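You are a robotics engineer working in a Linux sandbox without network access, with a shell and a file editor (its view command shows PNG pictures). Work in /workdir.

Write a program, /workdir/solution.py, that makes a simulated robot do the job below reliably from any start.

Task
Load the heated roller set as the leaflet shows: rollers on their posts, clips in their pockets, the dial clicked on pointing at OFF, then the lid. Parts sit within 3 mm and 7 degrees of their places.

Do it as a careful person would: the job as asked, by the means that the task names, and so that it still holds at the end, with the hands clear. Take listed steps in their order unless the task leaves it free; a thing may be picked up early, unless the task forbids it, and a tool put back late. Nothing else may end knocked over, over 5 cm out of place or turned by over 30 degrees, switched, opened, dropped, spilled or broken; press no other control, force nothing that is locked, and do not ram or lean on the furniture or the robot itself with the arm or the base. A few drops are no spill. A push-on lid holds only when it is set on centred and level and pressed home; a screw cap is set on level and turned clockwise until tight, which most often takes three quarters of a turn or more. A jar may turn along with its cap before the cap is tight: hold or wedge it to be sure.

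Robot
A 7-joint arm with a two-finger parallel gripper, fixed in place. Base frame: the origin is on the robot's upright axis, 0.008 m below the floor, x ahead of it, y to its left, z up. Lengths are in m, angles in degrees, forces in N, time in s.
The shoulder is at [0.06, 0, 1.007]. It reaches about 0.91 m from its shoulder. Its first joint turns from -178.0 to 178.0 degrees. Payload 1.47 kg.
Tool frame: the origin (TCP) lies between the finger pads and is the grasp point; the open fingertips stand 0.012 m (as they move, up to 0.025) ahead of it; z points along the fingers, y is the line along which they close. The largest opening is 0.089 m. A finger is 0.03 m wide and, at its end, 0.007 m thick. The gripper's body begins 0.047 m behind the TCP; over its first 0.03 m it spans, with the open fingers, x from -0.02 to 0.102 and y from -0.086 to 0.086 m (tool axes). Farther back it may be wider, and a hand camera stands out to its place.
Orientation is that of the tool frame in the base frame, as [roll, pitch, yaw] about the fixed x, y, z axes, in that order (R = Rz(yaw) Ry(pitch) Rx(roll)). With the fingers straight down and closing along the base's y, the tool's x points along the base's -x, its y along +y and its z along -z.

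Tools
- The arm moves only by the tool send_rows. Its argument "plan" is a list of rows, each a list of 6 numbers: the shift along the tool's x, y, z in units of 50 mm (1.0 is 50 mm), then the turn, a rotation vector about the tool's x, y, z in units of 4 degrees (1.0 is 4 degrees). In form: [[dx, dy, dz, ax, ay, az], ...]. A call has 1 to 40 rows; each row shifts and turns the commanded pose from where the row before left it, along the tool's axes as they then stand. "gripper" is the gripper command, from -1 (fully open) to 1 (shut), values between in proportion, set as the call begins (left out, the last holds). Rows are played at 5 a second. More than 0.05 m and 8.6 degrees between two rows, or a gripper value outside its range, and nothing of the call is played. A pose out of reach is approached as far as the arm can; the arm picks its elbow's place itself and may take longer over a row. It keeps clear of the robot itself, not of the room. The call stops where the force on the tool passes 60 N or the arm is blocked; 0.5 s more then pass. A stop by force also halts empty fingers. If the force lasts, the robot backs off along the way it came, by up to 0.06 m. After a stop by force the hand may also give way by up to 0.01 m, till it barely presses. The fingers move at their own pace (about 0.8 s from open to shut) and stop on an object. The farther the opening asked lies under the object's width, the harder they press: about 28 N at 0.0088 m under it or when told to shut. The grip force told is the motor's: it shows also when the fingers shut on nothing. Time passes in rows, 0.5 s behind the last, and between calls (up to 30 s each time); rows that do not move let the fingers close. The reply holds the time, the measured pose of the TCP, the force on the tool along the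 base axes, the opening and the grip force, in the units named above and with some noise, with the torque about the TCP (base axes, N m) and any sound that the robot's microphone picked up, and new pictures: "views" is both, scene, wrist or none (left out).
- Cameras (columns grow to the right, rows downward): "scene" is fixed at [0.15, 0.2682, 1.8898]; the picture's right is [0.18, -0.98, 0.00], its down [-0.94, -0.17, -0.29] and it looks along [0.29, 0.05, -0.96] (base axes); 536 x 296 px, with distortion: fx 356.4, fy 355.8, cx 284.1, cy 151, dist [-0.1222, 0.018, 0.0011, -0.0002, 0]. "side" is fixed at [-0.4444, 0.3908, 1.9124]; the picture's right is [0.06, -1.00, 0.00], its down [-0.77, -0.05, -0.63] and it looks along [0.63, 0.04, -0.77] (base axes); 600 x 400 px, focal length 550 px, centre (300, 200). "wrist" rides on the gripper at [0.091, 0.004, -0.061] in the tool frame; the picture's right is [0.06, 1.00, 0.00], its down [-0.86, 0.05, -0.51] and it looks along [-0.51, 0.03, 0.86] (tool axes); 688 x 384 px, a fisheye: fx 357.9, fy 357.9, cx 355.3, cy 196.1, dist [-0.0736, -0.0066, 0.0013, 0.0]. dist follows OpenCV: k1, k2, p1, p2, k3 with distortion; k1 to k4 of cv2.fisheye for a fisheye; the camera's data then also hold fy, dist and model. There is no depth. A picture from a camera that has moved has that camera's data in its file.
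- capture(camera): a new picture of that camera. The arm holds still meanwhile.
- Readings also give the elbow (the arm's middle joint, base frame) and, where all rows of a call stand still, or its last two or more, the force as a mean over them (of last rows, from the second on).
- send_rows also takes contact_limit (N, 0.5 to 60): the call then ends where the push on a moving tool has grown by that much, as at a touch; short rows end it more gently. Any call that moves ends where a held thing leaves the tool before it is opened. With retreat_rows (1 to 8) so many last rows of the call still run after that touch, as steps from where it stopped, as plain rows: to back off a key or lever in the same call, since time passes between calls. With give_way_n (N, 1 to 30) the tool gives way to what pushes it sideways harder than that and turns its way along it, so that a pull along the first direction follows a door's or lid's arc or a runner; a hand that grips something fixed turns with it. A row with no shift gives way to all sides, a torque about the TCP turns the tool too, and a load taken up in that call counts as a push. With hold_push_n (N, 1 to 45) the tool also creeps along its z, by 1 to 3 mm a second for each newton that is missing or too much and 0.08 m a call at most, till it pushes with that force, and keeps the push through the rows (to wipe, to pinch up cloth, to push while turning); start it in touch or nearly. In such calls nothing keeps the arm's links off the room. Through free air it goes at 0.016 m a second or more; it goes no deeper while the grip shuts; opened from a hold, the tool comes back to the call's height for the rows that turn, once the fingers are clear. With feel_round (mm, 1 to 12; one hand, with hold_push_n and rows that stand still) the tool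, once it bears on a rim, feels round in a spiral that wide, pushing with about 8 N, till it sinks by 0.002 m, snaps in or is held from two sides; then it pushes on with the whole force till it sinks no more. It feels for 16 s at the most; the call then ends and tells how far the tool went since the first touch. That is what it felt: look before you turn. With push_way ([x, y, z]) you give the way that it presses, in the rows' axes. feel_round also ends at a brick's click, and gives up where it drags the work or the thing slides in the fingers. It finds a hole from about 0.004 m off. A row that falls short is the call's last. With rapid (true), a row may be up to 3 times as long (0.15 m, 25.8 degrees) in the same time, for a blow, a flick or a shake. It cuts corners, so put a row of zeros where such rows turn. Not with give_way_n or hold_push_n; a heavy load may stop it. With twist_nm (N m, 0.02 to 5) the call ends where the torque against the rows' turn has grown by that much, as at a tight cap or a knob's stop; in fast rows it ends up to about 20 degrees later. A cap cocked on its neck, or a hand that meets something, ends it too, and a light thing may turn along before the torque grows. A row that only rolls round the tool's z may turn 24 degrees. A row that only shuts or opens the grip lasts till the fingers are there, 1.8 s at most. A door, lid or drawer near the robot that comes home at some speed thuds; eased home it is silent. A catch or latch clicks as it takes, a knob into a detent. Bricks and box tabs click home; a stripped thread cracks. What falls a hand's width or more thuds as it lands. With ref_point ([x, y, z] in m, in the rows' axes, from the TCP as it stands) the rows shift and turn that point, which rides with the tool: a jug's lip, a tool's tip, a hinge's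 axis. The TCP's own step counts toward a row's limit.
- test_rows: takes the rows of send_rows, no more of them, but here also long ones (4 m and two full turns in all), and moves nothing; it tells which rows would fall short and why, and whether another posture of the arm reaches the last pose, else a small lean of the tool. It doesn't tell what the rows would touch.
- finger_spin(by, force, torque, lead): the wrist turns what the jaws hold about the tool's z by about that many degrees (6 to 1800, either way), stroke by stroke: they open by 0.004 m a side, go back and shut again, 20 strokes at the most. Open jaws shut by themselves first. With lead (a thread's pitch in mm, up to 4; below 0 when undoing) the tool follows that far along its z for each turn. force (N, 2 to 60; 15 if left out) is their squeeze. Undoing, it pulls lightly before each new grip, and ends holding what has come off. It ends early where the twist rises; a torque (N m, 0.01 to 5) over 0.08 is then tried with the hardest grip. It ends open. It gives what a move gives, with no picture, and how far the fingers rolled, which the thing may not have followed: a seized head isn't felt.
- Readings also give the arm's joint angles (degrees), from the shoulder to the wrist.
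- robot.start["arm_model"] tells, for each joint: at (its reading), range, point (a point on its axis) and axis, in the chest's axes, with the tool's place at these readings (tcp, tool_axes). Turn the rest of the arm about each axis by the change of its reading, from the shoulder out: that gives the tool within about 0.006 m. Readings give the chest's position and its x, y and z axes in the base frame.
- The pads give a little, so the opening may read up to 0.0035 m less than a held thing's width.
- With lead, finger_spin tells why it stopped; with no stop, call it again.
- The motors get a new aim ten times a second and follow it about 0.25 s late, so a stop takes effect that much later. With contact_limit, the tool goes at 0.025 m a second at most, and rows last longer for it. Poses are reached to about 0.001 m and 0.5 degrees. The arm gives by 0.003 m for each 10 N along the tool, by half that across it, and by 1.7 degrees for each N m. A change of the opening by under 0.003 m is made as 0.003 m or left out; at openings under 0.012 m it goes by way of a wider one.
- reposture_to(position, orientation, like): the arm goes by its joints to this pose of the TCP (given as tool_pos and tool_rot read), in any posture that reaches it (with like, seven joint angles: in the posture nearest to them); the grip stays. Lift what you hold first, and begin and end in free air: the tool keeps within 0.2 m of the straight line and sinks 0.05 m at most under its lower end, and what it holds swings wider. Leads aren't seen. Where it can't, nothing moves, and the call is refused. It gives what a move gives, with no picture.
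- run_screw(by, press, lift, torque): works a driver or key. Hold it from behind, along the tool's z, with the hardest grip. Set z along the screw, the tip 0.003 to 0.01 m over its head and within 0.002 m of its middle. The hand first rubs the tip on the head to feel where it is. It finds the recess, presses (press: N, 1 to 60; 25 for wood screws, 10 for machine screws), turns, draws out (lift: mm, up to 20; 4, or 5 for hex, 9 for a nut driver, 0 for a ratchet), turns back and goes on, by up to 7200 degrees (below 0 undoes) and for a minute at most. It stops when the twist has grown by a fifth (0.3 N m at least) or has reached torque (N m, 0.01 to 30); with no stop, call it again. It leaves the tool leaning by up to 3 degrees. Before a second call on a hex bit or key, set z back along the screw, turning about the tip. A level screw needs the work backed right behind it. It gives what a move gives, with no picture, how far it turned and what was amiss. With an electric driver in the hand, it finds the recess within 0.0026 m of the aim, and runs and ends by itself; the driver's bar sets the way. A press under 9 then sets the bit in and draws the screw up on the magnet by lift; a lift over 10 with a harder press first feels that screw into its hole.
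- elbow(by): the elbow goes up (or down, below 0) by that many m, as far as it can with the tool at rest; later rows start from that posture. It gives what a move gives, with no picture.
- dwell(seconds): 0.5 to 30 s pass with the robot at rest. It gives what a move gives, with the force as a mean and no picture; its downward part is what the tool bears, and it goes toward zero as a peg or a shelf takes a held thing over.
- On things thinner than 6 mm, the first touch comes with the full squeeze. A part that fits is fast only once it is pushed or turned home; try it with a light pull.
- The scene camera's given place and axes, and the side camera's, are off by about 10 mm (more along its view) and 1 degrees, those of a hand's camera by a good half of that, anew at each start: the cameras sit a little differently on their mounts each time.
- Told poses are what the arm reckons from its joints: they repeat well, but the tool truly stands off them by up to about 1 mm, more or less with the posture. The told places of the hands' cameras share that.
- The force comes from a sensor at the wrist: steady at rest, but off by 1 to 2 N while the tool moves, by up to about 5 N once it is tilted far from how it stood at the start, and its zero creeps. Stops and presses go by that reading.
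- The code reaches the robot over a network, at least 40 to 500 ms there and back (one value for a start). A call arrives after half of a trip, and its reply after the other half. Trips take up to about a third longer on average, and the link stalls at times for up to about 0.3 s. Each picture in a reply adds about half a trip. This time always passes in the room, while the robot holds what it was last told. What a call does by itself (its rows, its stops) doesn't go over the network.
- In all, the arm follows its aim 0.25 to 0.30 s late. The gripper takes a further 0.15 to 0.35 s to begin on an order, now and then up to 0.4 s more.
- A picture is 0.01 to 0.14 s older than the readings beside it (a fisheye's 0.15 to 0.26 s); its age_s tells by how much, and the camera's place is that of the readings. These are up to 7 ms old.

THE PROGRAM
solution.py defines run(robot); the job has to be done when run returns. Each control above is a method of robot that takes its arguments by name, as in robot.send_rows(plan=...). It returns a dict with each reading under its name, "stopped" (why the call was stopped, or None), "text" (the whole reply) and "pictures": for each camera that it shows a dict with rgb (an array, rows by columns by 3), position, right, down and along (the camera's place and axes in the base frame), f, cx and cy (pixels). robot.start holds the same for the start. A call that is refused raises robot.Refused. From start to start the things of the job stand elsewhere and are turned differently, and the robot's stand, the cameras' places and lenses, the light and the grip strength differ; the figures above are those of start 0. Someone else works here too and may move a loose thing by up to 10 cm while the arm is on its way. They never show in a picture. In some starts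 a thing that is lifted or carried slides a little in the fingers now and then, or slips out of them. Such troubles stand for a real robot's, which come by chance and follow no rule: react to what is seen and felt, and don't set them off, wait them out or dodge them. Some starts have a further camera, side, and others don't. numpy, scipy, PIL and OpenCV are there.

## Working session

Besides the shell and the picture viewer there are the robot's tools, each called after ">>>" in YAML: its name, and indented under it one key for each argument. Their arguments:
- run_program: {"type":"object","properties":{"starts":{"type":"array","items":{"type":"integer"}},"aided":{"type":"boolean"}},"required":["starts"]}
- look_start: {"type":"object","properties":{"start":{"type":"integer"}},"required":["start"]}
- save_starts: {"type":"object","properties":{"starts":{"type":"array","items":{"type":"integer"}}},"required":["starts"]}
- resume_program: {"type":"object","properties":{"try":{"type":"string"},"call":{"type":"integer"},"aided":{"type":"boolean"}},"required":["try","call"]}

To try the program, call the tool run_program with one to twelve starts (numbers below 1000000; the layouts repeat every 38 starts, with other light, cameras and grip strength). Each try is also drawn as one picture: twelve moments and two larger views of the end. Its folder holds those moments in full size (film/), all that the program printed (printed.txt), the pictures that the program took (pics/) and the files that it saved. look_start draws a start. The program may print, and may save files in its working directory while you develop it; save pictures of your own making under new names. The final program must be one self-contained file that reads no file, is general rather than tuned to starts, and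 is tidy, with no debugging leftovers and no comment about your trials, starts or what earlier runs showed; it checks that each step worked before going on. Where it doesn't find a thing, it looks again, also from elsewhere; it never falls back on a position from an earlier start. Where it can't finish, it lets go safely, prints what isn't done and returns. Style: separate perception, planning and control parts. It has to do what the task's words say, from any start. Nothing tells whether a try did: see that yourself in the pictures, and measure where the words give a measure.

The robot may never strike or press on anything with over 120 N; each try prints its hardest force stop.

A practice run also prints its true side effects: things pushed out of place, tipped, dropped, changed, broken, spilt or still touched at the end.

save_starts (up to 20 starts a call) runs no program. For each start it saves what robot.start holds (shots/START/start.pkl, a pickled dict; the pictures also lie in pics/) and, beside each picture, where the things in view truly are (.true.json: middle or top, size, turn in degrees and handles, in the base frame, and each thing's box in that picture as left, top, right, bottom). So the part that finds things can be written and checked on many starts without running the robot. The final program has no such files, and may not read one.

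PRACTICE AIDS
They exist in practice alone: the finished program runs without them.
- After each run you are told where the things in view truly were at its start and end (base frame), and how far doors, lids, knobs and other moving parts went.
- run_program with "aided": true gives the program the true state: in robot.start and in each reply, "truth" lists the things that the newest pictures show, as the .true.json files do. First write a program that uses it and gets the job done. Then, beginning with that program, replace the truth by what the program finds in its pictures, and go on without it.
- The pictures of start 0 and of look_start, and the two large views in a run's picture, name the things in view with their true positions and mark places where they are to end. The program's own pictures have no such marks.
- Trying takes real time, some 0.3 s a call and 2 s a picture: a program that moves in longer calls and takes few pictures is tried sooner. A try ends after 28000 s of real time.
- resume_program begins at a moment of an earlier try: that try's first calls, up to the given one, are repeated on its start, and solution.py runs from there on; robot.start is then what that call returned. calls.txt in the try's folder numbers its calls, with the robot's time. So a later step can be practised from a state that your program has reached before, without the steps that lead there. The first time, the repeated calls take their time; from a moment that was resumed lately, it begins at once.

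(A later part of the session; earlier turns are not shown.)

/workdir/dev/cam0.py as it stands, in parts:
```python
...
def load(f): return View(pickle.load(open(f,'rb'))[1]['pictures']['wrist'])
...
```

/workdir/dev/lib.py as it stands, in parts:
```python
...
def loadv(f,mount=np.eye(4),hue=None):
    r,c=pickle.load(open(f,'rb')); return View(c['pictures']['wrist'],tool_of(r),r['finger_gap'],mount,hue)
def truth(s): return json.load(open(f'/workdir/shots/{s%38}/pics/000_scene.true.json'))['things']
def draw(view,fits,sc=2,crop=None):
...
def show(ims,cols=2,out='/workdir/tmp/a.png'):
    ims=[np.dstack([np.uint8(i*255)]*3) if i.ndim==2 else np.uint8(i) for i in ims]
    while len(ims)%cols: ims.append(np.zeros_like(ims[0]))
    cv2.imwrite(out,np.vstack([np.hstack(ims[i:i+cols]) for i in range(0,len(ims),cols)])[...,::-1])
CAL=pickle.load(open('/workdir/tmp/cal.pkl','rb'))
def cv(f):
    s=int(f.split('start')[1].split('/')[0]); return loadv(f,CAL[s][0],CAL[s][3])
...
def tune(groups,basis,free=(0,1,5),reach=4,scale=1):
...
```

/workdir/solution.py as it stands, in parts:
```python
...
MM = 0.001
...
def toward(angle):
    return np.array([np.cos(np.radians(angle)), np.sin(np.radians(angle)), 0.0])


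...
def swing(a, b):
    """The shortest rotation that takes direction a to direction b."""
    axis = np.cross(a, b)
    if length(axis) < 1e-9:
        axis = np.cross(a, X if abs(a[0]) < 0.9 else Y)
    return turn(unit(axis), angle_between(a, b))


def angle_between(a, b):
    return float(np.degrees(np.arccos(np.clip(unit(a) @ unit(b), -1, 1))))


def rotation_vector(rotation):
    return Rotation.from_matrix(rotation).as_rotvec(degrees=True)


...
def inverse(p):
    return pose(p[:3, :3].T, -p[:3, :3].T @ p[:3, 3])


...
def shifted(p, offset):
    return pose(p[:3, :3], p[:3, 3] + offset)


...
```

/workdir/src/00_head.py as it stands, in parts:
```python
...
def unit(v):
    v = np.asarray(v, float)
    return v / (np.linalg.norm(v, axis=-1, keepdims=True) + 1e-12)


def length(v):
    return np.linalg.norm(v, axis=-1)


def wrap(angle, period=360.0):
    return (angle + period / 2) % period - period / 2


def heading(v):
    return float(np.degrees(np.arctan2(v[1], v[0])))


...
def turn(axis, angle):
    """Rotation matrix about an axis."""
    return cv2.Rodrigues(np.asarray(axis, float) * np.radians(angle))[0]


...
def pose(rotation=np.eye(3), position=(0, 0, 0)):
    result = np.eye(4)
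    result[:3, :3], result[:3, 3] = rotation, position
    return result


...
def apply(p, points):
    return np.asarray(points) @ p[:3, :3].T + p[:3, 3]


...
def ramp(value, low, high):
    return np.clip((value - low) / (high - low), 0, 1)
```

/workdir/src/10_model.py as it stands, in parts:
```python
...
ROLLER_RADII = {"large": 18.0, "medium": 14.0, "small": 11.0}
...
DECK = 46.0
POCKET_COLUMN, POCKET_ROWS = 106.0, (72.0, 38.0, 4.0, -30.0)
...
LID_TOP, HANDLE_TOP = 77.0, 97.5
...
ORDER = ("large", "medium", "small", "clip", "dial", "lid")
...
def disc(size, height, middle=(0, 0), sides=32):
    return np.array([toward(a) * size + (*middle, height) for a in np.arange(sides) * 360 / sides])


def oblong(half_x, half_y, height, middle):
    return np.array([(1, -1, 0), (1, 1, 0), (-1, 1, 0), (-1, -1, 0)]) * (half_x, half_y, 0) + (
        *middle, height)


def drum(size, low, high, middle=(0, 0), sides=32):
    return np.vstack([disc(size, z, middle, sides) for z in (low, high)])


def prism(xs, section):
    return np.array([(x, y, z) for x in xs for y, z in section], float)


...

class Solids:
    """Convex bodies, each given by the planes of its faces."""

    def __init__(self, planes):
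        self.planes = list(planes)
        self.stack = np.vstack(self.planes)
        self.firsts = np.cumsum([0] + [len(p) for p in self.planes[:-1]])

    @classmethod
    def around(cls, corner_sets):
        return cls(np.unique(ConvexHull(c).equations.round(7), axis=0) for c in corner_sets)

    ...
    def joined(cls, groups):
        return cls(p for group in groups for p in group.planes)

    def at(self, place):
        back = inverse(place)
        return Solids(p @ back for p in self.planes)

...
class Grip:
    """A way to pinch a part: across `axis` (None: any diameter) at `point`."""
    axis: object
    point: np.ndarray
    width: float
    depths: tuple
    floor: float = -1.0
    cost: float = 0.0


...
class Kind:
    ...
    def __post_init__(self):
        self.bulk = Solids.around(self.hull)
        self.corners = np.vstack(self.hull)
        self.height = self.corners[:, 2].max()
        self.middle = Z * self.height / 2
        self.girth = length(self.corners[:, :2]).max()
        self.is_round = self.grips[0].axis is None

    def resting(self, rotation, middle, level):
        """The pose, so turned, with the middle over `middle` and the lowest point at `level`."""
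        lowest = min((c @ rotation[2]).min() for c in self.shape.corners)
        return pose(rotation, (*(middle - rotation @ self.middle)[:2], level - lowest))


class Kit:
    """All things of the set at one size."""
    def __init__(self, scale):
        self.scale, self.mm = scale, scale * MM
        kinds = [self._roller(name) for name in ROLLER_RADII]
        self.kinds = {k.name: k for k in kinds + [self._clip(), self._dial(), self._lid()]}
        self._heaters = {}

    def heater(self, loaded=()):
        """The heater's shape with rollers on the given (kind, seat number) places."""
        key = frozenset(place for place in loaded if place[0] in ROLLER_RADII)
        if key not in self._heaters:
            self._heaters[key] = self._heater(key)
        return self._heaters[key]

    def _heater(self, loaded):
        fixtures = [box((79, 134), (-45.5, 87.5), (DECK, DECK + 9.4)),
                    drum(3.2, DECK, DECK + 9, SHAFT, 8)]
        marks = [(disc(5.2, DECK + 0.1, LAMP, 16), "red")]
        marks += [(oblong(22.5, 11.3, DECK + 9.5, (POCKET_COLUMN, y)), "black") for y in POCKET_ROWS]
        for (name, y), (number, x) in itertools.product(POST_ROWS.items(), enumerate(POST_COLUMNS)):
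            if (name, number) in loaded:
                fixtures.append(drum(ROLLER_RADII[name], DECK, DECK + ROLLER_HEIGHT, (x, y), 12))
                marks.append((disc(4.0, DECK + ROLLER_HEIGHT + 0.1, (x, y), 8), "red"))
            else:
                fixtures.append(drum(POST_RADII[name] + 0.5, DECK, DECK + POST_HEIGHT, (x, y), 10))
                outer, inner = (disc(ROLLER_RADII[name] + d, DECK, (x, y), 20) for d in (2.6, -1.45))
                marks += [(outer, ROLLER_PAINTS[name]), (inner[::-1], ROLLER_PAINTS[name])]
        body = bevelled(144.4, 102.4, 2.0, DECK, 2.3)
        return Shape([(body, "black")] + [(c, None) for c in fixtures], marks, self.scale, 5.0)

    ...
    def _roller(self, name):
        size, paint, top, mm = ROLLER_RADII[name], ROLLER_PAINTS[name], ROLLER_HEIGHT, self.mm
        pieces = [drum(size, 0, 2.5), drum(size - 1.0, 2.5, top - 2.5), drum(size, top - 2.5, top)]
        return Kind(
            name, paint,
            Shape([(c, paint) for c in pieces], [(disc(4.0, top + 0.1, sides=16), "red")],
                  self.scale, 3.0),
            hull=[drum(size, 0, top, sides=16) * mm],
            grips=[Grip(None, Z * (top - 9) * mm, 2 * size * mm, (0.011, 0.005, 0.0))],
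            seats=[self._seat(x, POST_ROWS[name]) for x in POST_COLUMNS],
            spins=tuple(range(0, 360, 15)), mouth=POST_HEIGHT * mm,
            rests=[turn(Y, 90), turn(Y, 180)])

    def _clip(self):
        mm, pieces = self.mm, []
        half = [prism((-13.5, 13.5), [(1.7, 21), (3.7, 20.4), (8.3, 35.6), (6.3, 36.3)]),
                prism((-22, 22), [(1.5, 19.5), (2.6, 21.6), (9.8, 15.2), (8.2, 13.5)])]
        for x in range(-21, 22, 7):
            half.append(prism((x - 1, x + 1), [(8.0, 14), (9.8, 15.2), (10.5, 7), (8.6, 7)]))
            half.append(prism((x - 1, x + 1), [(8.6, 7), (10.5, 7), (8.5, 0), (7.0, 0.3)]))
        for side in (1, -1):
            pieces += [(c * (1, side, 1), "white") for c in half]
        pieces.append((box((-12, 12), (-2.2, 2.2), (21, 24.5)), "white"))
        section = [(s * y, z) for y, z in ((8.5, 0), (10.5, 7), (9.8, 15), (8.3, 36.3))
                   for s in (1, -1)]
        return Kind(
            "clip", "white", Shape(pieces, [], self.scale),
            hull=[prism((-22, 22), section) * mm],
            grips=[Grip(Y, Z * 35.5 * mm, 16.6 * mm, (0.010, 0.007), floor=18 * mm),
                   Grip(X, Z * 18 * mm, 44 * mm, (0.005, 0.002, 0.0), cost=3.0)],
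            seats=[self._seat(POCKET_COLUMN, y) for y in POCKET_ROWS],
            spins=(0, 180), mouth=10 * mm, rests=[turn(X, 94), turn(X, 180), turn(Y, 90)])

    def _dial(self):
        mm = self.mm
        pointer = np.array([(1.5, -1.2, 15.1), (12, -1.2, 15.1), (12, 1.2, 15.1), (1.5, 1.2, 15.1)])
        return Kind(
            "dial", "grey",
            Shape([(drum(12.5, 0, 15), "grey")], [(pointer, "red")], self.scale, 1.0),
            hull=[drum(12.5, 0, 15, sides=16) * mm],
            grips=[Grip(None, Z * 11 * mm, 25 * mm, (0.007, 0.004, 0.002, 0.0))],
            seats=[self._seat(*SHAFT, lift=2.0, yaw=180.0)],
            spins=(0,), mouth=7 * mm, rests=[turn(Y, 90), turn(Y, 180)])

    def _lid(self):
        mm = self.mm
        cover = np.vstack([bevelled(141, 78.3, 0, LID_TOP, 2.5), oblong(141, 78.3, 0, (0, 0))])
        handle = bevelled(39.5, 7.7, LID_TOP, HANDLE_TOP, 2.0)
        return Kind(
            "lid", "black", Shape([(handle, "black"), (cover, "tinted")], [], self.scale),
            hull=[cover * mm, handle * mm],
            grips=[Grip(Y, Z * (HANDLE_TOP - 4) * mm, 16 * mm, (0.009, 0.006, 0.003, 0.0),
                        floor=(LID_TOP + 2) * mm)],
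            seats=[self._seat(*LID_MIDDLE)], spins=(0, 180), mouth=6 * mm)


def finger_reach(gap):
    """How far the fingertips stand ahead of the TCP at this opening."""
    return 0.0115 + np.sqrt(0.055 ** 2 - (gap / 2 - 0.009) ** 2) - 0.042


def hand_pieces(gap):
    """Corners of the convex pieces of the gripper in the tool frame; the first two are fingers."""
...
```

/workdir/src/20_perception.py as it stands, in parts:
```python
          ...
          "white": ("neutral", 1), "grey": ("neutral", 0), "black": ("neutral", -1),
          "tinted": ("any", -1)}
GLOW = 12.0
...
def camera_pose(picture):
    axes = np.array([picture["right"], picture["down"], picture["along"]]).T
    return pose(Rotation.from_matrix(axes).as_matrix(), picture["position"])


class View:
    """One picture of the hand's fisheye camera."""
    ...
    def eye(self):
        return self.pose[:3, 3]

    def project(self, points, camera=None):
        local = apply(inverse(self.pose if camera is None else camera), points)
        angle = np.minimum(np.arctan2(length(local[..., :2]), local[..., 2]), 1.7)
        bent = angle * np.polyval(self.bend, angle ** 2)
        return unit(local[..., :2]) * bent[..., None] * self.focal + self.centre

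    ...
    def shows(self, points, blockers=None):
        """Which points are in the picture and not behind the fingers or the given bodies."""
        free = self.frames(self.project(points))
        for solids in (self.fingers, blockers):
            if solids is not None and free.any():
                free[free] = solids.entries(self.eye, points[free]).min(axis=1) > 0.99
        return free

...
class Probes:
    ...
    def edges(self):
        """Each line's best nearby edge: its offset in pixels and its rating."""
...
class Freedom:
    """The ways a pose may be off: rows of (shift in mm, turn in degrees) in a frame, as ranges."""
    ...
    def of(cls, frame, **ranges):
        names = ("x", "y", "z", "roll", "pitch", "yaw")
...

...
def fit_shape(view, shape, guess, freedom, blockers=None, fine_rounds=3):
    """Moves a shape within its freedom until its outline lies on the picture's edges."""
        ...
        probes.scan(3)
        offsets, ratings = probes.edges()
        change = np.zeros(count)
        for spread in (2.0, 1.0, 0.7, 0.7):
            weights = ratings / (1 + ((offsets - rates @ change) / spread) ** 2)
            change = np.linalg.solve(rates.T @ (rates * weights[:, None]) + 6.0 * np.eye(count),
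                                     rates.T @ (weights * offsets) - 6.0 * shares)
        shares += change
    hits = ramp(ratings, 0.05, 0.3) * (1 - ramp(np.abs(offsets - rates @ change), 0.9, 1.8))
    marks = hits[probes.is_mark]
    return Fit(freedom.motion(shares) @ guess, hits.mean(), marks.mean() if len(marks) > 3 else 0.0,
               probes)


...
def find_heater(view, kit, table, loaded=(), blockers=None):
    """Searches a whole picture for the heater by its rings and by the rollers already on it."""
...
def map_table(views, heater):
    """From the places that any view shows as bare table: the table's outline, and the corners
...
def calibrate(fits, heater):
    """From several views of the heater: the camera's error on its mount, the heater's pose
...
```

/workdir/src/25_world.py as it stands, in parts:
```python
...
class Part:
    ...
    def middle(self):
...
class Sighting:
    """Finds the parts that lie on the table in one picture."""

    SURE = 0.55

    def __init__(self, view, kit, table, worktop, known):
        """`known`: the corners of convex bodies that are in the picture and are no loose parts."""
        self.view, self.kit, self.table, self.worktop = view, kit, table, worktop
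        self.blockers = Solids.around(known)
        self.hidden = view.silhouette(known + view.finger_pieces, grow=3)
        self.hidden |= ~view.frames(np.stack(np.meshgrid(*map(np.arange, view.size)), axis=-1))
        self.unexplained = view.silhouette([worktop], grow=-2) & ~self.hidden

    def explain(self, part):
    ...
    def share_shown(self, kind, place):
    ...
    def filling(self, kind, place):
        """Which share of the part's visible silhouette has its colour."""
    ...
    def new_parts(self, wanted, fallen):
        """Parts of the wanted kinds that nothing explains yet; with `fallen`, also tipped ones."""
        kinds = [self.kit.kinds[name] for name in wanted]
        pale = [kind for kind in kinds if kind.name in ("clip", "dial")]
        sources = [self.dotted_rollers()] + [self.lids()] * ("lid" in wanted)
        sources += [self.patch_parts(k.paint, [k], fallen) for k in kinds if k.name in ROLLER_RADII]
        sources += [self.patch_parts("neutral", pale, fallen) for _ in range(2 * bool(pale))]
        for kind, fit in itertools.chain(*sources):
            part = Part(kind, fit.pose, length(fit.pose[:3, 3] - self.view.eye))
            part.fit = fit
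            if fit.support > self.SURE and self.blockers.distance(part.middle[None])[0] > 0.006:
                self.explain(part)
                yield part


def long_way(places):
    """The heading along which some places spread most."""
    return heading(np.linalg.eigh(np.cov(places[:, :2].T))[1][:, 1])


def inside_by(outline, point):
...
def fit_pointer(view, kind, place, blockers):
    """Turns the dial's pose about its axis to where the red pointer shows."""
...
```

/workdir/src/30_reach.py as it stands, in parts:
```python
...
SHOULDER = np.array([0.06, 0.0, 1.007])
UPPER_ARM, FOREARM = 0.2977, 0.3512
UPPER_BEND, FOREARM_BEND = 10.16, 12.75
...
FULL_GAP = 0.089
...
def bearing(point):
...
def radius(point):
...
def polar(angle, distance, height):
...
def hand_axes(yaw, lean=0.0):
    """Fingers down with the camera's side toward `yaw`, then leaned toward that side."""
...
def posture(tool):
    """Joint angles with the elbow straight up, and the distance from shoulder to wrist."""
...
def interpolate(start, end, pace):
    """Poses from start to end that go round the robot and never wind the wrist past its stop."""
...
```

View /workdir/tmp/a.png

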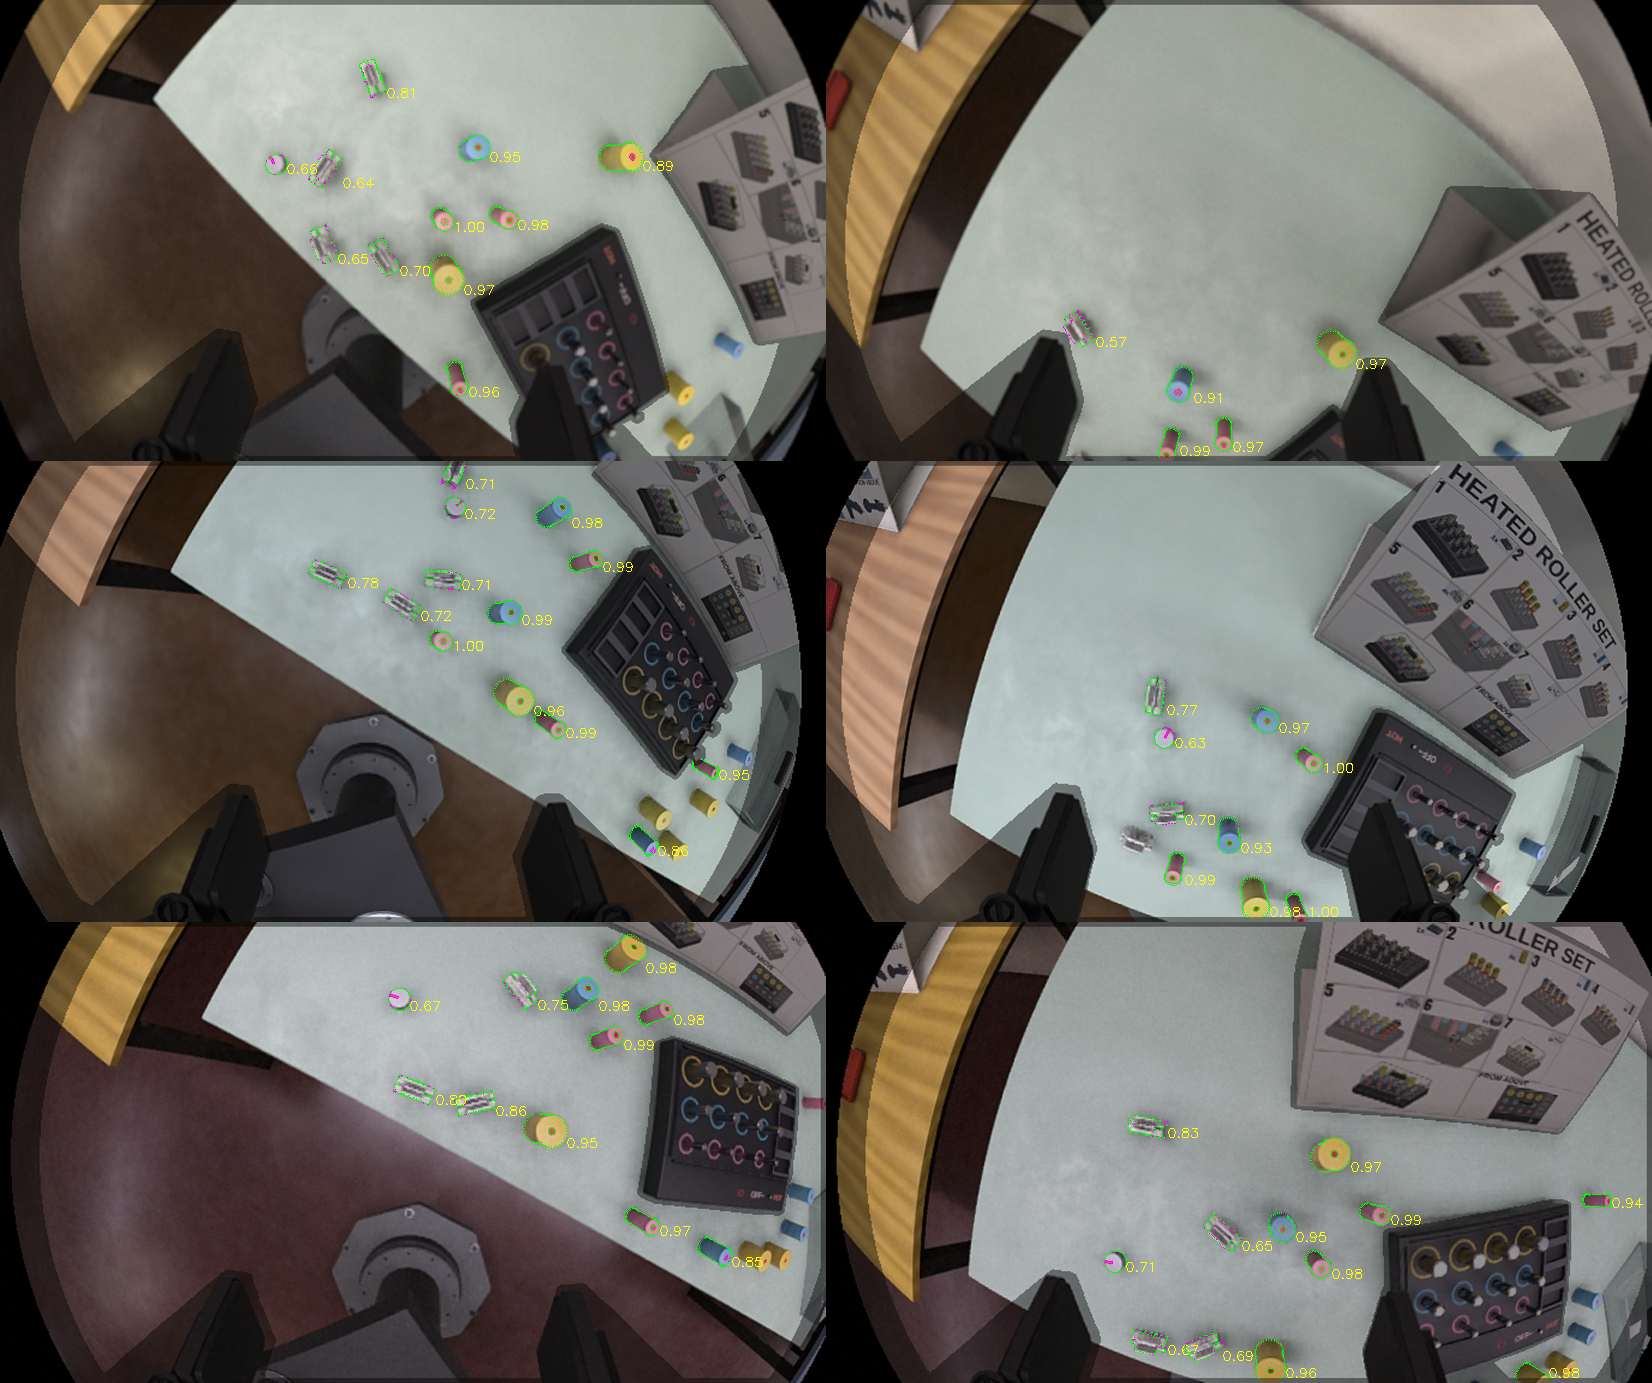

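```bash
cd /workdir && python - <<'E'
p='/workdir/src/20_perception.py'; s=open(p).read()
s=s.replace('''"tinted": ("any", -1)}''','''"tinted": ("any", -1), "reddish": ("reddish", 0)}''')
s=s.replace('''            "any":''','''            "reddish": ramp(red - cv2.blur(red, (15, 15)), 0.02, 0.12),
            "any":''')
open(p,'w').write(s)
p='/workdir/src/10_model.py'; s=open(p).read()
s=s.replace('[(pointer, "red")]','[(pointer, "reddish")]')
open(p,'w').write(s)
E
cat > tmp/t.py <<'E'
import sys; sys.path.insert(0,'dev')
from lib import *
kit0=Kit(.975); ims=[]
fs=sorted(glob.glob('runs/004_start0/0[0-2]*.pkl')+glob.glob('runs/005_start0/1[48]_shaft.pkl'))
fits=[find_heater(loadv(f),kit0,.74) for f in fs]
m,H,sz,e=calibrate([f for f in fits if f.support>.6],pose(turn(Z,heading(fits[0].pose[:3,0])),fits[0].pose[:3,3])); kit=Kit(sz*.975); CAL[0]=(m,H,kit.scale,CAL[0][3]); print(H[:3,3],kit.scale,e); pickle.dump(CAL,open('tmp/cal.pkl','wb'))
top=oblong(1,1,H[2,3],(.5,.3)); known=[apply(H,c) for c in kit.heater().corners]; T=truth(0); keep=[]
for f in sorted(glob.glob('runs/005_start0/*clip.pkl')+glob.glob('runs/005_start0/*dial.pkl')+glob.glob('runs/00[789]_start0/p*.pkl')):
    v=cv(f); S=Sighting(v,kit,H[2,3],top,known); P=[p for p in S.new_parts(ORDER,False) if p.seen_from<.24]; o=[]
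    for p in P:
        d=[length(np.array(x['centre'][:2])-p.middle[:2])*1000 for x in T]; i=np.argmin(d); keep.append((f,p.kind.name,p.pose))
        o.append(f"{p.kind.name}:{p.fit.support:.2f}:"+(f"{d[i]:.1f}"+(f"/{wrap(heading(p.pose[:3,0])-T[i]['yaw'],180):.0f}" if 'clip' in T[i]['name'] else '') if d[i]<30 else f"{(p.middle[:2]*1000).round(1)}{heading(p.pose[:3,0]):.0f}"))
        if p.seen_from<.2: ims.append(draw(v,[p.fit],2.4,(v.project(p.middle),165)))
    if o: print(f[5:],*o)
show(ims[:20],5); pickle.dump(keep,open('tmp/keep.pkl','wb'))
E
python tmp/t.py
```

```text
[0.468 0.371 0.747] 0.9868433207501036 0.23222042111022892
005_start0/02_clip.pkl medium:0.92:0.7 large:0.93:1.5 clip:0.82:1.6/1 clip:0.60:[233.5 581.1]77 clip:0.79:0.6/1
005_start0/03_clip.pkl medium:0.95:1.9 clip:0.69:1.0/0
005_start0/04_clip.pkl clip:0.62:1.1/1 clip:0.79:1.9/-0 clip:0.64:[231.  565.2]-106
005_start0/05_clip.pkl clip:0.63:1.1/1 clip:0.82:1.7/-1 clip:0.69:[230.6 564.6]-105
005_start0/06_clip.pkl clip:0.67:0.8/1 clip:0.79:1.5/-0 clip:0.71:[230.6 563.6]-106
005_start0/07_clip.pkl clip:0.68:0.8/1 clip:0.81:1.7/-0 clip:0.57:[231.8 567.1]73
005_start0/08_clip.pkl small:0.96:0.4 large:0.95:1.2 clip:0.78:1.2/1 clip:0.82:1.4/-0
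005_start0/09_clip.pkl small:0.63:1.3 clip:0.75:3.5/-0
005_start0/10_dial.pkl clip:0.80:1.6/0 dial:0.87:[202.1 719.2]69
005_start0/11_dial.pkl clip:0.84:0.9/0 dial:0.86:[201.2 719.1]69
005_start0/12_dial.pkl clip:0.79:[230.2 557.9]-105 clip:0.79:1.7/-0 dial:0.85:[201.9 719.2]69
007_start0/p0004.pkl small:0.97:1.0 clip:0.89:0.6/0
007_start0/p0006.pkl clip:0.73:[ 97.2 492.8]106 clip:0.76:2.0/1
007_start0/p0008.pkl small:0.66:8.0 clip:0.73:[ 99.3 493.9]106
007_start0/p0010.pkl small:0.97:16.8 clip:0.72:[ 98.2 492.2]-73 clip:0.82:2.3/-1
007_start0/p0012.pkl medium:0.95:1.3 small:0.95:15.4 clip:0.82:1.0/-1 clip:0.86:[ 97.  492.8]106 clip:0.75:[230.1 561.5]-105
007_start0/p0014.pkl small:0.91:14.9 clip:0.75:[ 96.3 492. ]-73 clip:0.88:0.3/-0
007_start0/p0016.pkl clip:0.77:1.2/-0 dial:0.86:[201.3 718.8]69
007_start0/p0018.pkl dial:0.96:[200.9 718.6]68
007_start0/p0020.pkl dial:0.96:[201.2 718.4]68
007_start0/p0022.pkl dial:0.84:[201.3 717.9]69
007_start0/p0024.pkl dial:0.76:[201.2 717.6]68
007_start0/p0035.pkl lid:0.96:[890.2  79.9]-140
007_start0/p0039.pkl small:0.96:0.5 small:0.98:1.4
007_start0/p0041.pkl small:0.96:0.5 small:0.98:1.2
007_start0/p0043.pkl small:0.96:0.5 small:0.98:1.2
007_start0/p0045.pkl small:0.75:0.8 small:0.89:2.1 medium:0.90:2.4
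007_start0/p0047.pkl small:0.87:2.2 medium:0.91:2.4
007_start0/p0098.pkl medium:0.93:1.9 clip:0.82:[ 97.5 491. ]107 clip:0.79:1.7/0 clip:0.83:[231.2 560.3]-105
007_start0/p0100.pkl clip:0.72:[ 97.4 490.9]107 clip:0.73:2.2/-0
007_start0/p0102.pkl clip:0.70:[ 97.4 491. ]107 clip:0.71:2.2/-1
007_start0/p0104.pkl clip:0.90:[ 97.2 490.9]107
007_start0/p0107.pkl small:0.95:0.3
007_start0/p0144.pkl small:0.95:0.5
007_start0/p0154.pkl dial:0.89:[201.2 717.2]69
007_start0/p0156.pkl dial:0.80:[201.2 716.9]68
007_start0/p0158.pkl dial:0.73:[203.  716.7]70
008_start0/p0023.pkl medium:0.86:2.4 clip:0.67:2.0/-0 clip:0.89:[ 97.5 490.1]106 clip:0.78:[230.8 559.2]-105
008_start0/p0025.pkl clip:0.86:[ 97.6 489.8]106 clip:0.65:2.8/-1 clip:0.79:[231.9 559.4]-105
008_start0/p0027.pkl medium:0.68:4.2 clip:0.66:2.9/-1 clip:0.88:[ 98.1 489.9]107 clip:0.76:[231.9 559.4]-105
008_start0/p0033.pkl small:0.97:0.3
008_start0/p0062.pkl dial:0.79:[201.5 717. ]69
008_start0/p0064.pkl dial:0.66:[200.9 716.7]67
008_start0/p0066.pkl dial:0.78:[198.3 717. ]70
008_start0/p0072.pkl small:0.94:2.2
008_start0/p0075.pkl small:0.93:2.3
008_start0/p0078.pkl small:0.93:2.2
008_start0/p0084.pkl small:0.95:2.1
009_start0/p0002.pkl small:0.98:0.6
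009_start0/p0005.pkl small:0.94:0.4 small:0.95:1.4
009_start0/p0030.pkl small:0.96:0.6
```

View /workdir/tmp/a.png

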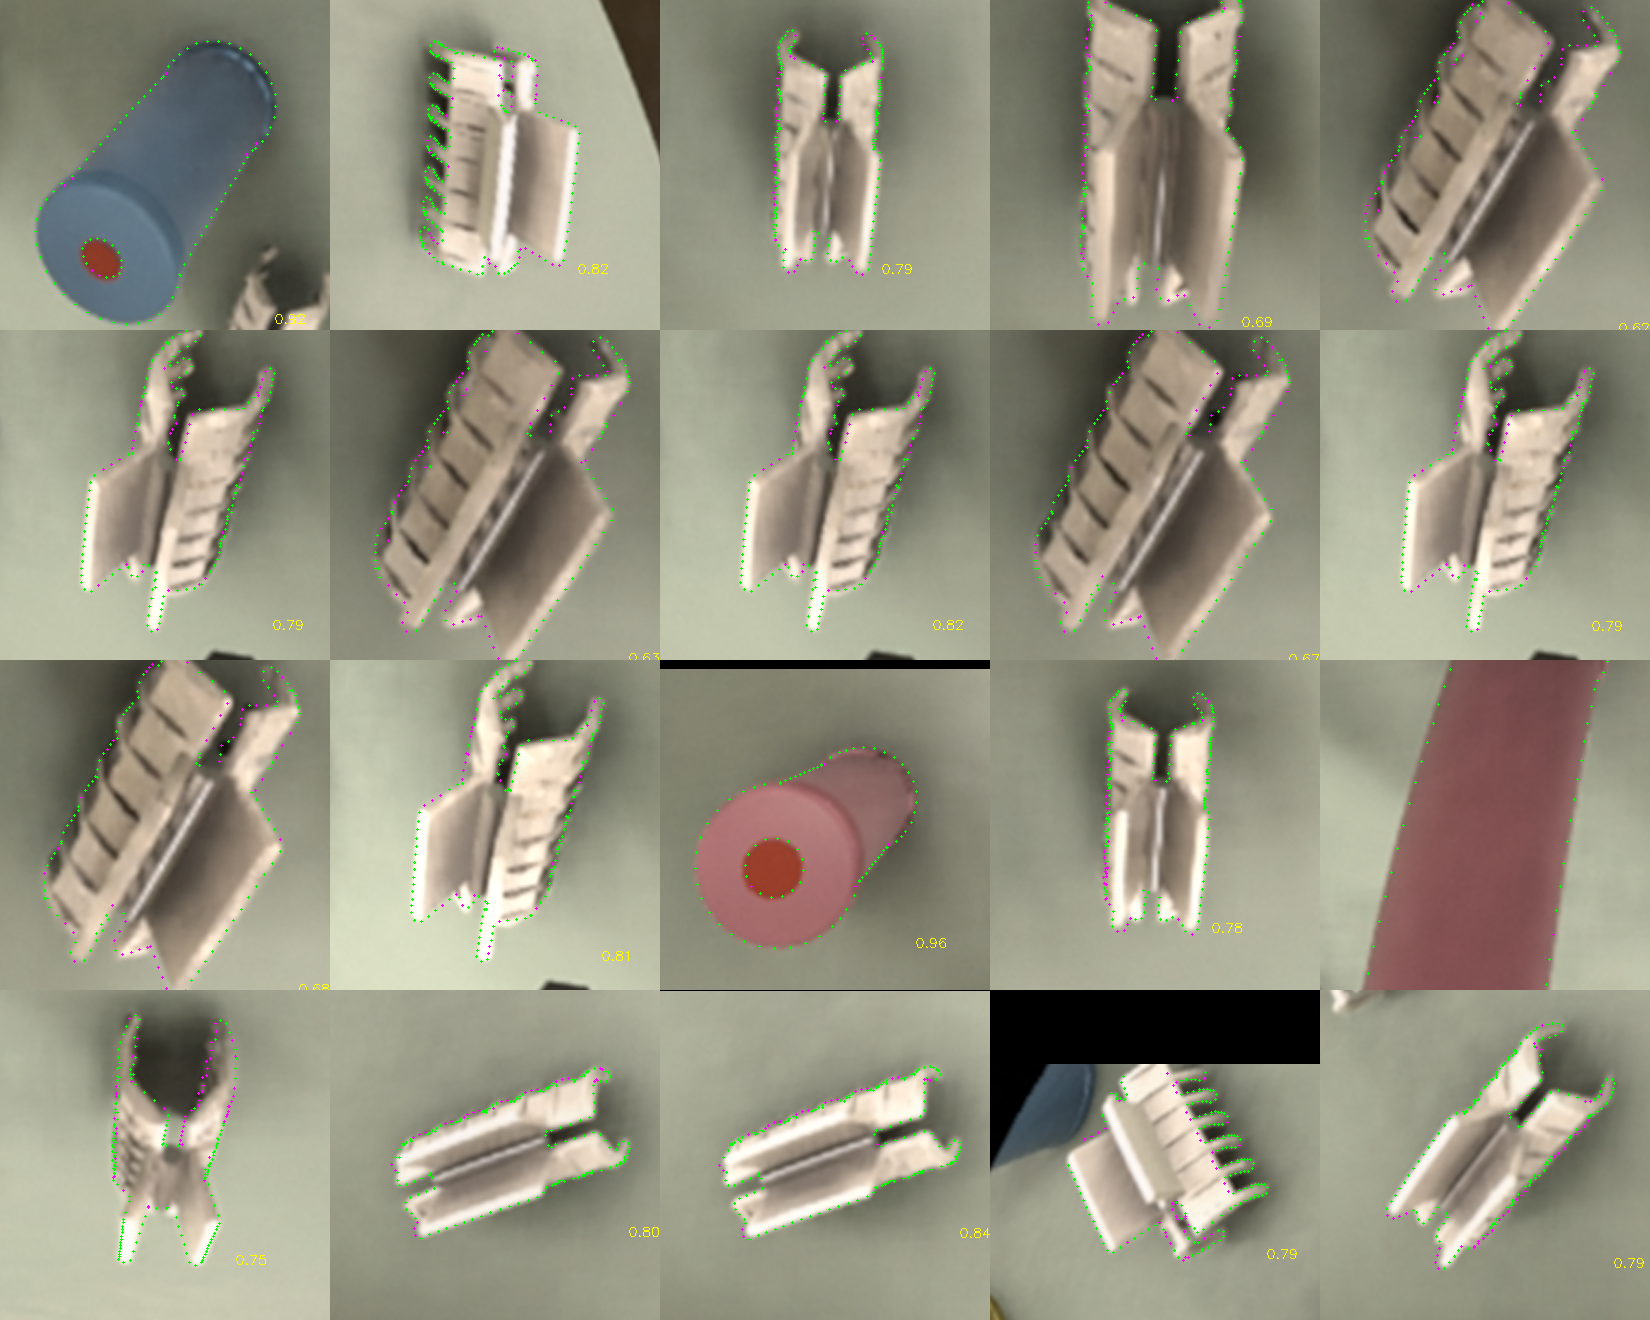

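```bash
cd /workdir && cat > tmp/t.py <<'E'
import sys; sys.path.insert(0,'dev')
from lib import *
keep=pickle.load(open('tmp/keep.pkl','rb')); kit=Kit(CAL[0][2]); V={}
def g(name):
    G=[]
    for f,n,p in keep:
        if n==name:
            if f not in V: V[f]=cv(f)
            G.append((kit.kinds[n].shape,p,kit.scale,[V[f]]))
    return G
c=lambda m,d:m[:,None]*d
def cb(p,paint,mark):
    z=p[:,2]; s=np.sign(p); w=z>22; sh=(z<=22)&(z>13.4); ins=abs(p[:,1])<4
    return dict(wx=c(w,s*X),wy=c(w*(z-21)/15,s*Y),wyl=c(w*(36-z)/15,s*Y),wz=c(z>35,Z),sx=c(sh&(abs(p[:,0])>21.9),s*X),siy=c(sh&ins,s*Y),siz=c(sh&ins,Z),soy=c(sh&~ins,s*Y),soz=c(sh&~ins,Z),ly=c((z<13.4)&(z>4),s*Y),fy=c(z<=4,s*Y),lx=c((z<13.4)*p[:,0]/21,X))
tune(g('clip'),cb,(0,1,2,5))
def db(p,paint,mark):
    r=unit(p*(1,1,0)); return dict(rt=c(~mark&(p[:,2]>7),r),rb=c(~mark&(p[:,2]<=7),r),h=c(~mark&(p[:,2]>14),Z),mz=c(mark,Z),m0=c(mark&(p[:,0]<1.6),X),m1=c(mark&(p[:,0]>11.9),X),mw=c(mark,np.sign(p)*Y))
tune(g('dial'),db)
def rb(p,paint,mark):
    r=unit(p*(1,1,0)); z=p[:,2]; return dict(rt=c(~mark&(z>60),r),rm=c((z>3)&(z<60),r),rb=c(z<3,r),h=c(~mark&(z>62),Z),b=c(z<1,Z),mz=c(mark,Z),mr=c(mark,r))
for n in ROLLER_RADII: tune(g(n),rb)
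for s in range(38):
    h=truth(s)[0]; k=(h['size'][0]+h['size'][1])/.496*MM; H=pose(turn(Z,h['yaw']),[*h['centre'][:2],h['foot_top_z'][0]]); o=[]
    for y in POCKET_ROWS:
        p=apply(H,np.array([106,y,DECK+36+10+5])*k)
        best=min((posture(pose(hand_axes(h['yaw']+d,l),p-.014*hand_axes(h['yaw']+d,l)[:,2]))[1]+abs(l)*.0005,l) for d in (0,180) for l in (0,10,20,30))
        o.append((round(best[0]-best[1]*.0005,3),best[1]))
    if max(o)[0]>.6: print(s,max(o))
E
python tmp/t.py; grep -h "test\|short" runs/00[789]*/log.txt | cut -c1-260 | head -5; grep -h "" runs/00[45]*/printed.txt | cut -c1-200 | grep -v "None" | head
```

```text
wx=-0.61(0.05) wy=0.13(0.03) wyl=0.30(0.13) wz=-0.12(0.13) sx=0.02(0.08) siy=0.01(0.02) siz=1.10(0.09) soy=-0.02(0.04) soz=-0.62(0.08) ly=-0.08(0.04) fy=-0.10(0.04) lx=-0.17(0.07) med 0.6 0.46
rt=0.04(0.03) rb=-0.10(0.06) h=0.39(0.12) mz=1.06(0.16) m0=-0.50(0.10) m1=0.32(0.10) mw=0.10(0.02) med 0.33 0.23
rt=0.04(0.24) rm=0.22(0.14) rb=0.39(0.18) h=0.23(0.81) b=1.55(1.37) mz=0.86(0.74) mr=-0.09(0.13) med 0.42 0.13
rt=-0.08(0.13) rm=0.20(0.07) rb=0.15(0.09) h=0.28(0.35) b=0.78(0.59) mz=0.83(0.33) mr=0.04(0.12) med 0.35 0.17
rt=-0.12(0.04) rm=0.08(0.03) rb=0.10(0.04) h=0.59(0.12) b=2.07(0.26) mz=1.27(0.12) mr=-0.00(0.03) med 0.35 0.17
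17 (np.float64(0.615), 0)
time: 3.2
tool_pos: [0.4068, 0.3009, 1.0385]
tool_rot: [-179.8, 0.1, -140.1]
wrist_force: [0.0, 0.1, 0.0]
mean force: [0.03, 0.02, -0.01]
torque: [-0.02, 0.0, 0.0]
finger_gap: 0.0888
grasp_force: 0.1
joint angles: [125.5, -20.2, -73.8, 108.9, -20.1, 77.7, -162.9]
elbow: [0.1521, -0.042, 1.2869]
```

```bash
cd /workdir && python - <<'E'
p='src/10_model.py'; s=open(p).read()
s=s.replace("prism((-13.5, 13.5), [(1.7, 21), (3.7, 20.4), (8.3, 35.6), (6.3, 36.3)])","prism((-13, 13), [(1.9, 21), (3.9, 20.4), (8.4, 35.6), (6.4, 36.2)])")
s=s.replace("[(1.5, 19.5), (2.6, 21.6), (9.8, 15.2), (8.2, 13.5)]","[(1.5, 20.5), (2.6, 22.6), (9.8, 14.8), (8.2, 13.2)]").replace("[(8.0, 14), (9.8, 15.2),","[(8.0, 13.7), (9.8, 14.8),")
s=s.replace("[drum(size, 0, 2.5), drum(size - 1.0, 2.5, top - 2.5), drum(size, top - 2.5, top)]","[drum(size, 0.8, 2.5), drum(size - 0.85, 0, top), drum(size, top - 2.5, top)]")
s=s.replace("disc(4.0, top + 0.1, sides=16)","disc(4.0, top + 0.7, sides=16)").replace("ROLLER_HEIGHT + 0.1","ROLLER_HEIGHT + 0.7")
s=s.replace("np.array([(1.5, -1.2, 15.1), (12, -1.2, 15.1), (12, 1.2, 15.1), (1.5, 1.2, 15.1)])","oblong(5.6, 1.3, 15.7, (6.7, 0))")
s=s.replace('''    """A way to pinch a part: across `axis` (None: any diameter) at `point`."""
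    axis: object
    point: np.ndarray
    width: float
    depths: tuple
    floor: float = -1.0
    cost: float = 0.0
''','''    """A way to pinch a part: across `axis` (None: any diameter) at a height on the part, with
    the fingertips `depth` beyond that, and no lower than `floor` on the upright part."""
    axis: object
    height: float
    width: float
    depth: float
    floor: float = 0.0
    exact: bool = True
''')
s=s.replace("Grip(None, Z * (top - 9) * mm, 2 * size * mm, (0.011, 0.005, 0.0))","Grip(None, (top - 9) * mm, 2 * size * mm, 11 * mm)")
s=s.replace("""Grip(Y, Z * 35.5 * mm, 16.6 * mm, (0.010, 0.007), floor=18 * mm),
                   Grip(X, Z * 18 * mm, 44 * mm, (0.005, 0.002, 0.0), cost=3.0)""","""Grip(Y, 35.5 * mm, 16.6 * mm, 10 * mm, floor=19 * mm),
                   Grip(X, 18 * mm, 44 * mm, 9 * mm, exact=False)""")
s=s.replace("Grip(None, Z * 11 * mm, 25 * mm, (0.007, 0.004, 0.002, 0.0))","Grip(None, 10 * mm, 25 * mm, 6.5 * mm)")
s=s.replace("""Grip(Y, Z * (HANDLE_TOP - 4) * mm, 16 * mm, (0.009, 0.006, 0.003, 0.0),
                        floor=(LID_TOP + 2) * mm)""","""Grip(Y, (HANDLE_TOP - 7) * mm, 16 * mm, 9 * mm, floor),
                   Grip(X, (HANDLE_TOP - 7) * mm, 80 * mm, 9 * mm, floor, exact=False)""")
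s=s.replace("""HANDLE_TOP, 2.0)
""","""HANDLE_TOP, 2.0)
        floor = (LID_TOP + 1) * mm
""")
s=s.replace('''class Solids:''','''def skin(corner_sets, spacing):
    """Points all over the faces of convex bodies, but for their undersides."""
    points = []
    for corners in corner_sets:
        hull = ConvexHull(corners)
        for triangle in corners[hull.simplices[hull.equations[:, 2] > -0.99]]:
            count = int(length(triangle - np.roll(triangle, 1, axis=0)).max() / spacing) + 1
            i, j = np.triu_indices(count + 1)
            points.append(np.stack([i, j - i, count - j], axis=1) @ triangle / count)
    points = np.vstack(points)
    points = points[np.argsort(-points[:, 2])]
    return points[np.unique((points / spacing).round(), axis=0, return_index=True)[1]]


class Solids:''')
s=s.replace("""        self.corners = np.vstack(self.hull)
""","""        self.corners = np.vstack(self.hull)
        self.skin = skin(self.hull, np.clip(np.ptp(self.corners) / 20, 0.004, 0.01))
""")
s=s.replace("""        self._heaters = {}
""","""        self._heaters = {}
        body, *fixtures = self.heater().corners
        self.heater_skin = np.vstack([skin([body], 0.008), skin(fixtures, 0.005)])
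""")
open(p,'w').write(s)

p='src/20_perception.py'; s=open(p).read()
s=s.replace("""    hits = ramp(ratings, 0.05, 0.3) * (1 - ramp(np.abs(offsets - rates @ change), 0.9, 1.8))
""","""    near = 0.7 + 0.25 * MM * view.focal[0] / length(probes.points - view.eye)
    hits = ramp(ratings, 0.05, 0.3) * (1 - ramp(np.abs(offsets - rates @ change), near, 2 * near))
""")
open(p,'w').write(s)

p='src/25_world.py'; s=open(p).read()
s=s.replace("""    SURE = 0.55

""","")
s=s.replace("fit.support > self.SURE and","is_sure(kind, fit) and")
s=s.replace('''def long_way(places):''','''def is_sure(kind, fit):
    return fit.support > {"clip": 0.5, "dial": 0.55, "lid": 0.55}.get(kind.name, 0.65)


def long_way(places):''')
s+='''class World:
    """What the pictures so far tell about the table and the things on it."""

    def __init__(self):
        self.mount_error, self.table_hue = np.eye(4), None
        self.kit, self.table = Kit(0.975), ARM_FOOT
        self.heater = self.leaflet = self.leaflet_skin = self.worktop = None
        self.parts = []

    @property
    def loaded(self):
        return [(p.kind.name, p.seat) for p in self.parts if p.seat is not None]

    def loose(self, name=None):
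        return [p for p in self.parts if p.seat is None and name in (None, p.kind.name)]

    def free_seats(self, name):
        return [n for n in range(len(self.kit.kinds[name].seats)) if (name, n) not in self.loaded]

    def missing(self):
        return [name for name in ORDER if len(self.loose(name)) < len(self.free_seats(name))]

    def view(self, picture, tool, gap):
        view = View(picture, tool, gap, self.mount_error, self.table_hue)
        if self.heater is None:
            self.table_hue = None
        return view

    def fixed_bodies(self):
        bodies = [apply(self.heater, c) for c in self.kit.heater().corners] + [self.leaflet]
        return bodies + [apply(p.pose, c) for p in self.parts if p.seat is not None
                         for c in p.kind.hull]

    def obstacles(self, but=None):
        """Points on the surfaces of all things that stand on the table."""
        return np.vstack([apply(self.heater, self.kit.heater_skin), self.leaflet_skin]
                         + [apply(p.pose, p.kind.skin) for p in self.parts if p is not but])

    def screens(self, held=None, but=None):
        """The bodies of the parts that may hide something."""
        bodies = [apply(p.pose, p.kind.hull[-1]) for p in self.parts + [held] if p not in (None, but)]
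        return Solids.around(bodies + [self.leaflet])

    def measure(self, fits):
        """Takes the camera's mounting, the table's height and the set's size from heater views."""
        start = pose(turn(Z, heading(fits[0].pose[:3, 0])), fits[0].pose[:3, 3])
        mount_error, heater, size, miss = calibrate(fits, start)
        if miss > 0.7 or not 0.8 < size < 1.2:
            raise Setback("the views of the heater do not agree")
        self.mount_error, self.heater, self.table = mount_error, heater, heater[2, 3]
        self.kit = Kit(self.kit.scale * size)

    def chart(self, views):
        """Finds the table's outline and the leaflet. Returns whether the leaflet was found."""
        for view in views:
            view.pose = view.told @ self.mount_error
        self.worktop, self.leaflet = map_table(views, self.heater)
        if self.leaflet is not None:
            self.leaflet_skin = skin([self.leaflet], 0.015)
            self.leaflet_skin += 0.008 * unit(self.leaflet_skin - self.leaflet.mean(axis=0))
        return self.leaflet is not None

    def move_heater(self, fitted, anchor):
        """Adopts a fitted heater pose, made level about a point of the heater."""
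        rotation = turn(Z, heading(fitted[:3, 0]))
        heater = pose(rotation, (*(apply(fitted, anchor) - rotation @ anchor)[:2], self.table))
        for part in self.parts:
            if part.seat is not None:
                part.pose = heater @ inverse(self.heater) @ part.pose
        self.heater = heater

    def follow_heater(self, view, anchor, held=None):
        """Measures the heater anew, most exactly at `anchor`. Returns the fitted pose or None."""
        shape, screens = self.kit.heater(self.loaded), self.screens(held)
        frame = self.heater @ pose(position=anchor)
        fit = fit_shape(view, shape, self.heater, Freedom.of(frame, x=7, y=7, yaw=3), screens)
        if fit.support < 0.55:
            fit = max(fit, find_heater(view, self.kit, self.table, self.loaded, screens),
                      key=lambda f: f.support)
        freedom = Freedom.of(fit.pose @ pose(position=anchor), x=1.5, y=1.5, z=2, roll=0.3,
                             pitch=0.3, yaw=0.7)
        fit = fit_shape(view, shape, fit.pose, freedom, screens)
        trace("heater", view, fit, self.heater)
        if fit.support < 0.45:
            return None
        self.move_heater(fit.pose, anchor)
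        return fit.pose

    def notice(self, view, held=None, fallen=False):
        """Brings the loose parts up to date with a picture. Returns those that it shows."""
        known = self.fixed_bodies() + ([apply(held.pose, c) for c in held.kind.hull] if held else [])
        sighting = Sighting(view, self.kit, self.table, self.worktop, known)
        shown, doubtful = [], []
        for part in sorted(self.loose(), key=lambda p: length(p.middle - view.eye)):
            distance = length(part.middle - view.eye)
            if distance < 0.7 and sighting.share_shown(part.kind, part.pose) > 0.6:
                fit = sighting.fit(part.kind, part.pose)
                if not is_sure(part.kind, fit):
                    doubtful.append(part)
                    continue
                if distance < 1.2 * part.seen_from or length(fit.pose[:3, 3] - part.pose[:3, 3]) > 0.006:
                    part.pose, part.seen_from = fit.pose, distance
                part.fit = fit
                shown.append(part)
            sighting.explain(part)
        for part in doubtful:
            if sighting.filling(part.kind, part.pose) < 0.3 and length(part.middle - view.eye) < 0.55:
                self.parts.remove(part)
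        wanted = set(self.missing()) | {part.kind.name for part in doubtful}
        for new in sighting.new_parts(wanted, fallen):
            rivals = [p for p in self.loose() if p.kind.bulk.at(p.pose).distance(new.middle[None]) < 0.008
                      or p.kind.name == new.kind.name == "lid"]
            if all(p in doubtful and (p.kind is new.kind or new.seen_from < p.seen_from) for p in rivals):
                self.parts = [p for p in self.parts if p not in rivals
                              and new.kind.bulk.at(new.pose).distance(p.middle[None]) > 0] + [new]
                shown.append(new)
        return shown

    def fit_held(self, view, held):
        """Where the held part truly is between the fingers, or None if it does not show."""
        kind, screens = held.kind, self.screens()
        freedom = Freedom.of(view.tool @ pose(position=0.014 * Z), x=3, y=1.5, z=3, pitch=3)
        fit = fit_shape(view, kind.shape, held.pose, freedom, screens)
        trace("held", view, fit, held.pose)
        if fit.support < 0.7:
            wide = Freedom.of(freedom.frame, x=10, z=10, pitch=20)
            rough = fit_shape(view, kind.shape, fit.pose, wide, screens)
            slid = fit_shape(view, kind.shape, rough.pose, freedom, screens)
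            trace("slid", view, slid, held.pose)
            fit = slid if slid.support > fit.support + 0.1 else fit
        return fit.pose if fit.support > 0.35 else None

    def fit_seated(self, view, kind, place):
        """Where a part shows near its place on the heater, or None if it does not."""
        screens = Solids.joined([self.screens(), Solids(self.kit.heater().solids.planes[:2]).at(self.heater)])
        freedom = Freedom.of(place, x=7, y=7, yaw=0 if kind.is_round else 8)
        fit = fit_shape(view, kind.shape, place, freedom, screens)
        if kind.name == "dial":
            fit = fit_pointer(view, kind, fit.pose, screens)
        trace("seated", view, fit, place)
        return fit.pose if fit.support > 0.4 else None


'''
s=s.replace('''        view = View(picture, tool, gap, self.mount_error, self.table_hue)
        if self.heater is None:
            self.table_hue = None
        return view
''','''        return View(picture, tool, gap, self.mount_error, self.table_hue)
''')
open(p,'w').write(s)

p='src/30_reach.py'; s=open(p).read()
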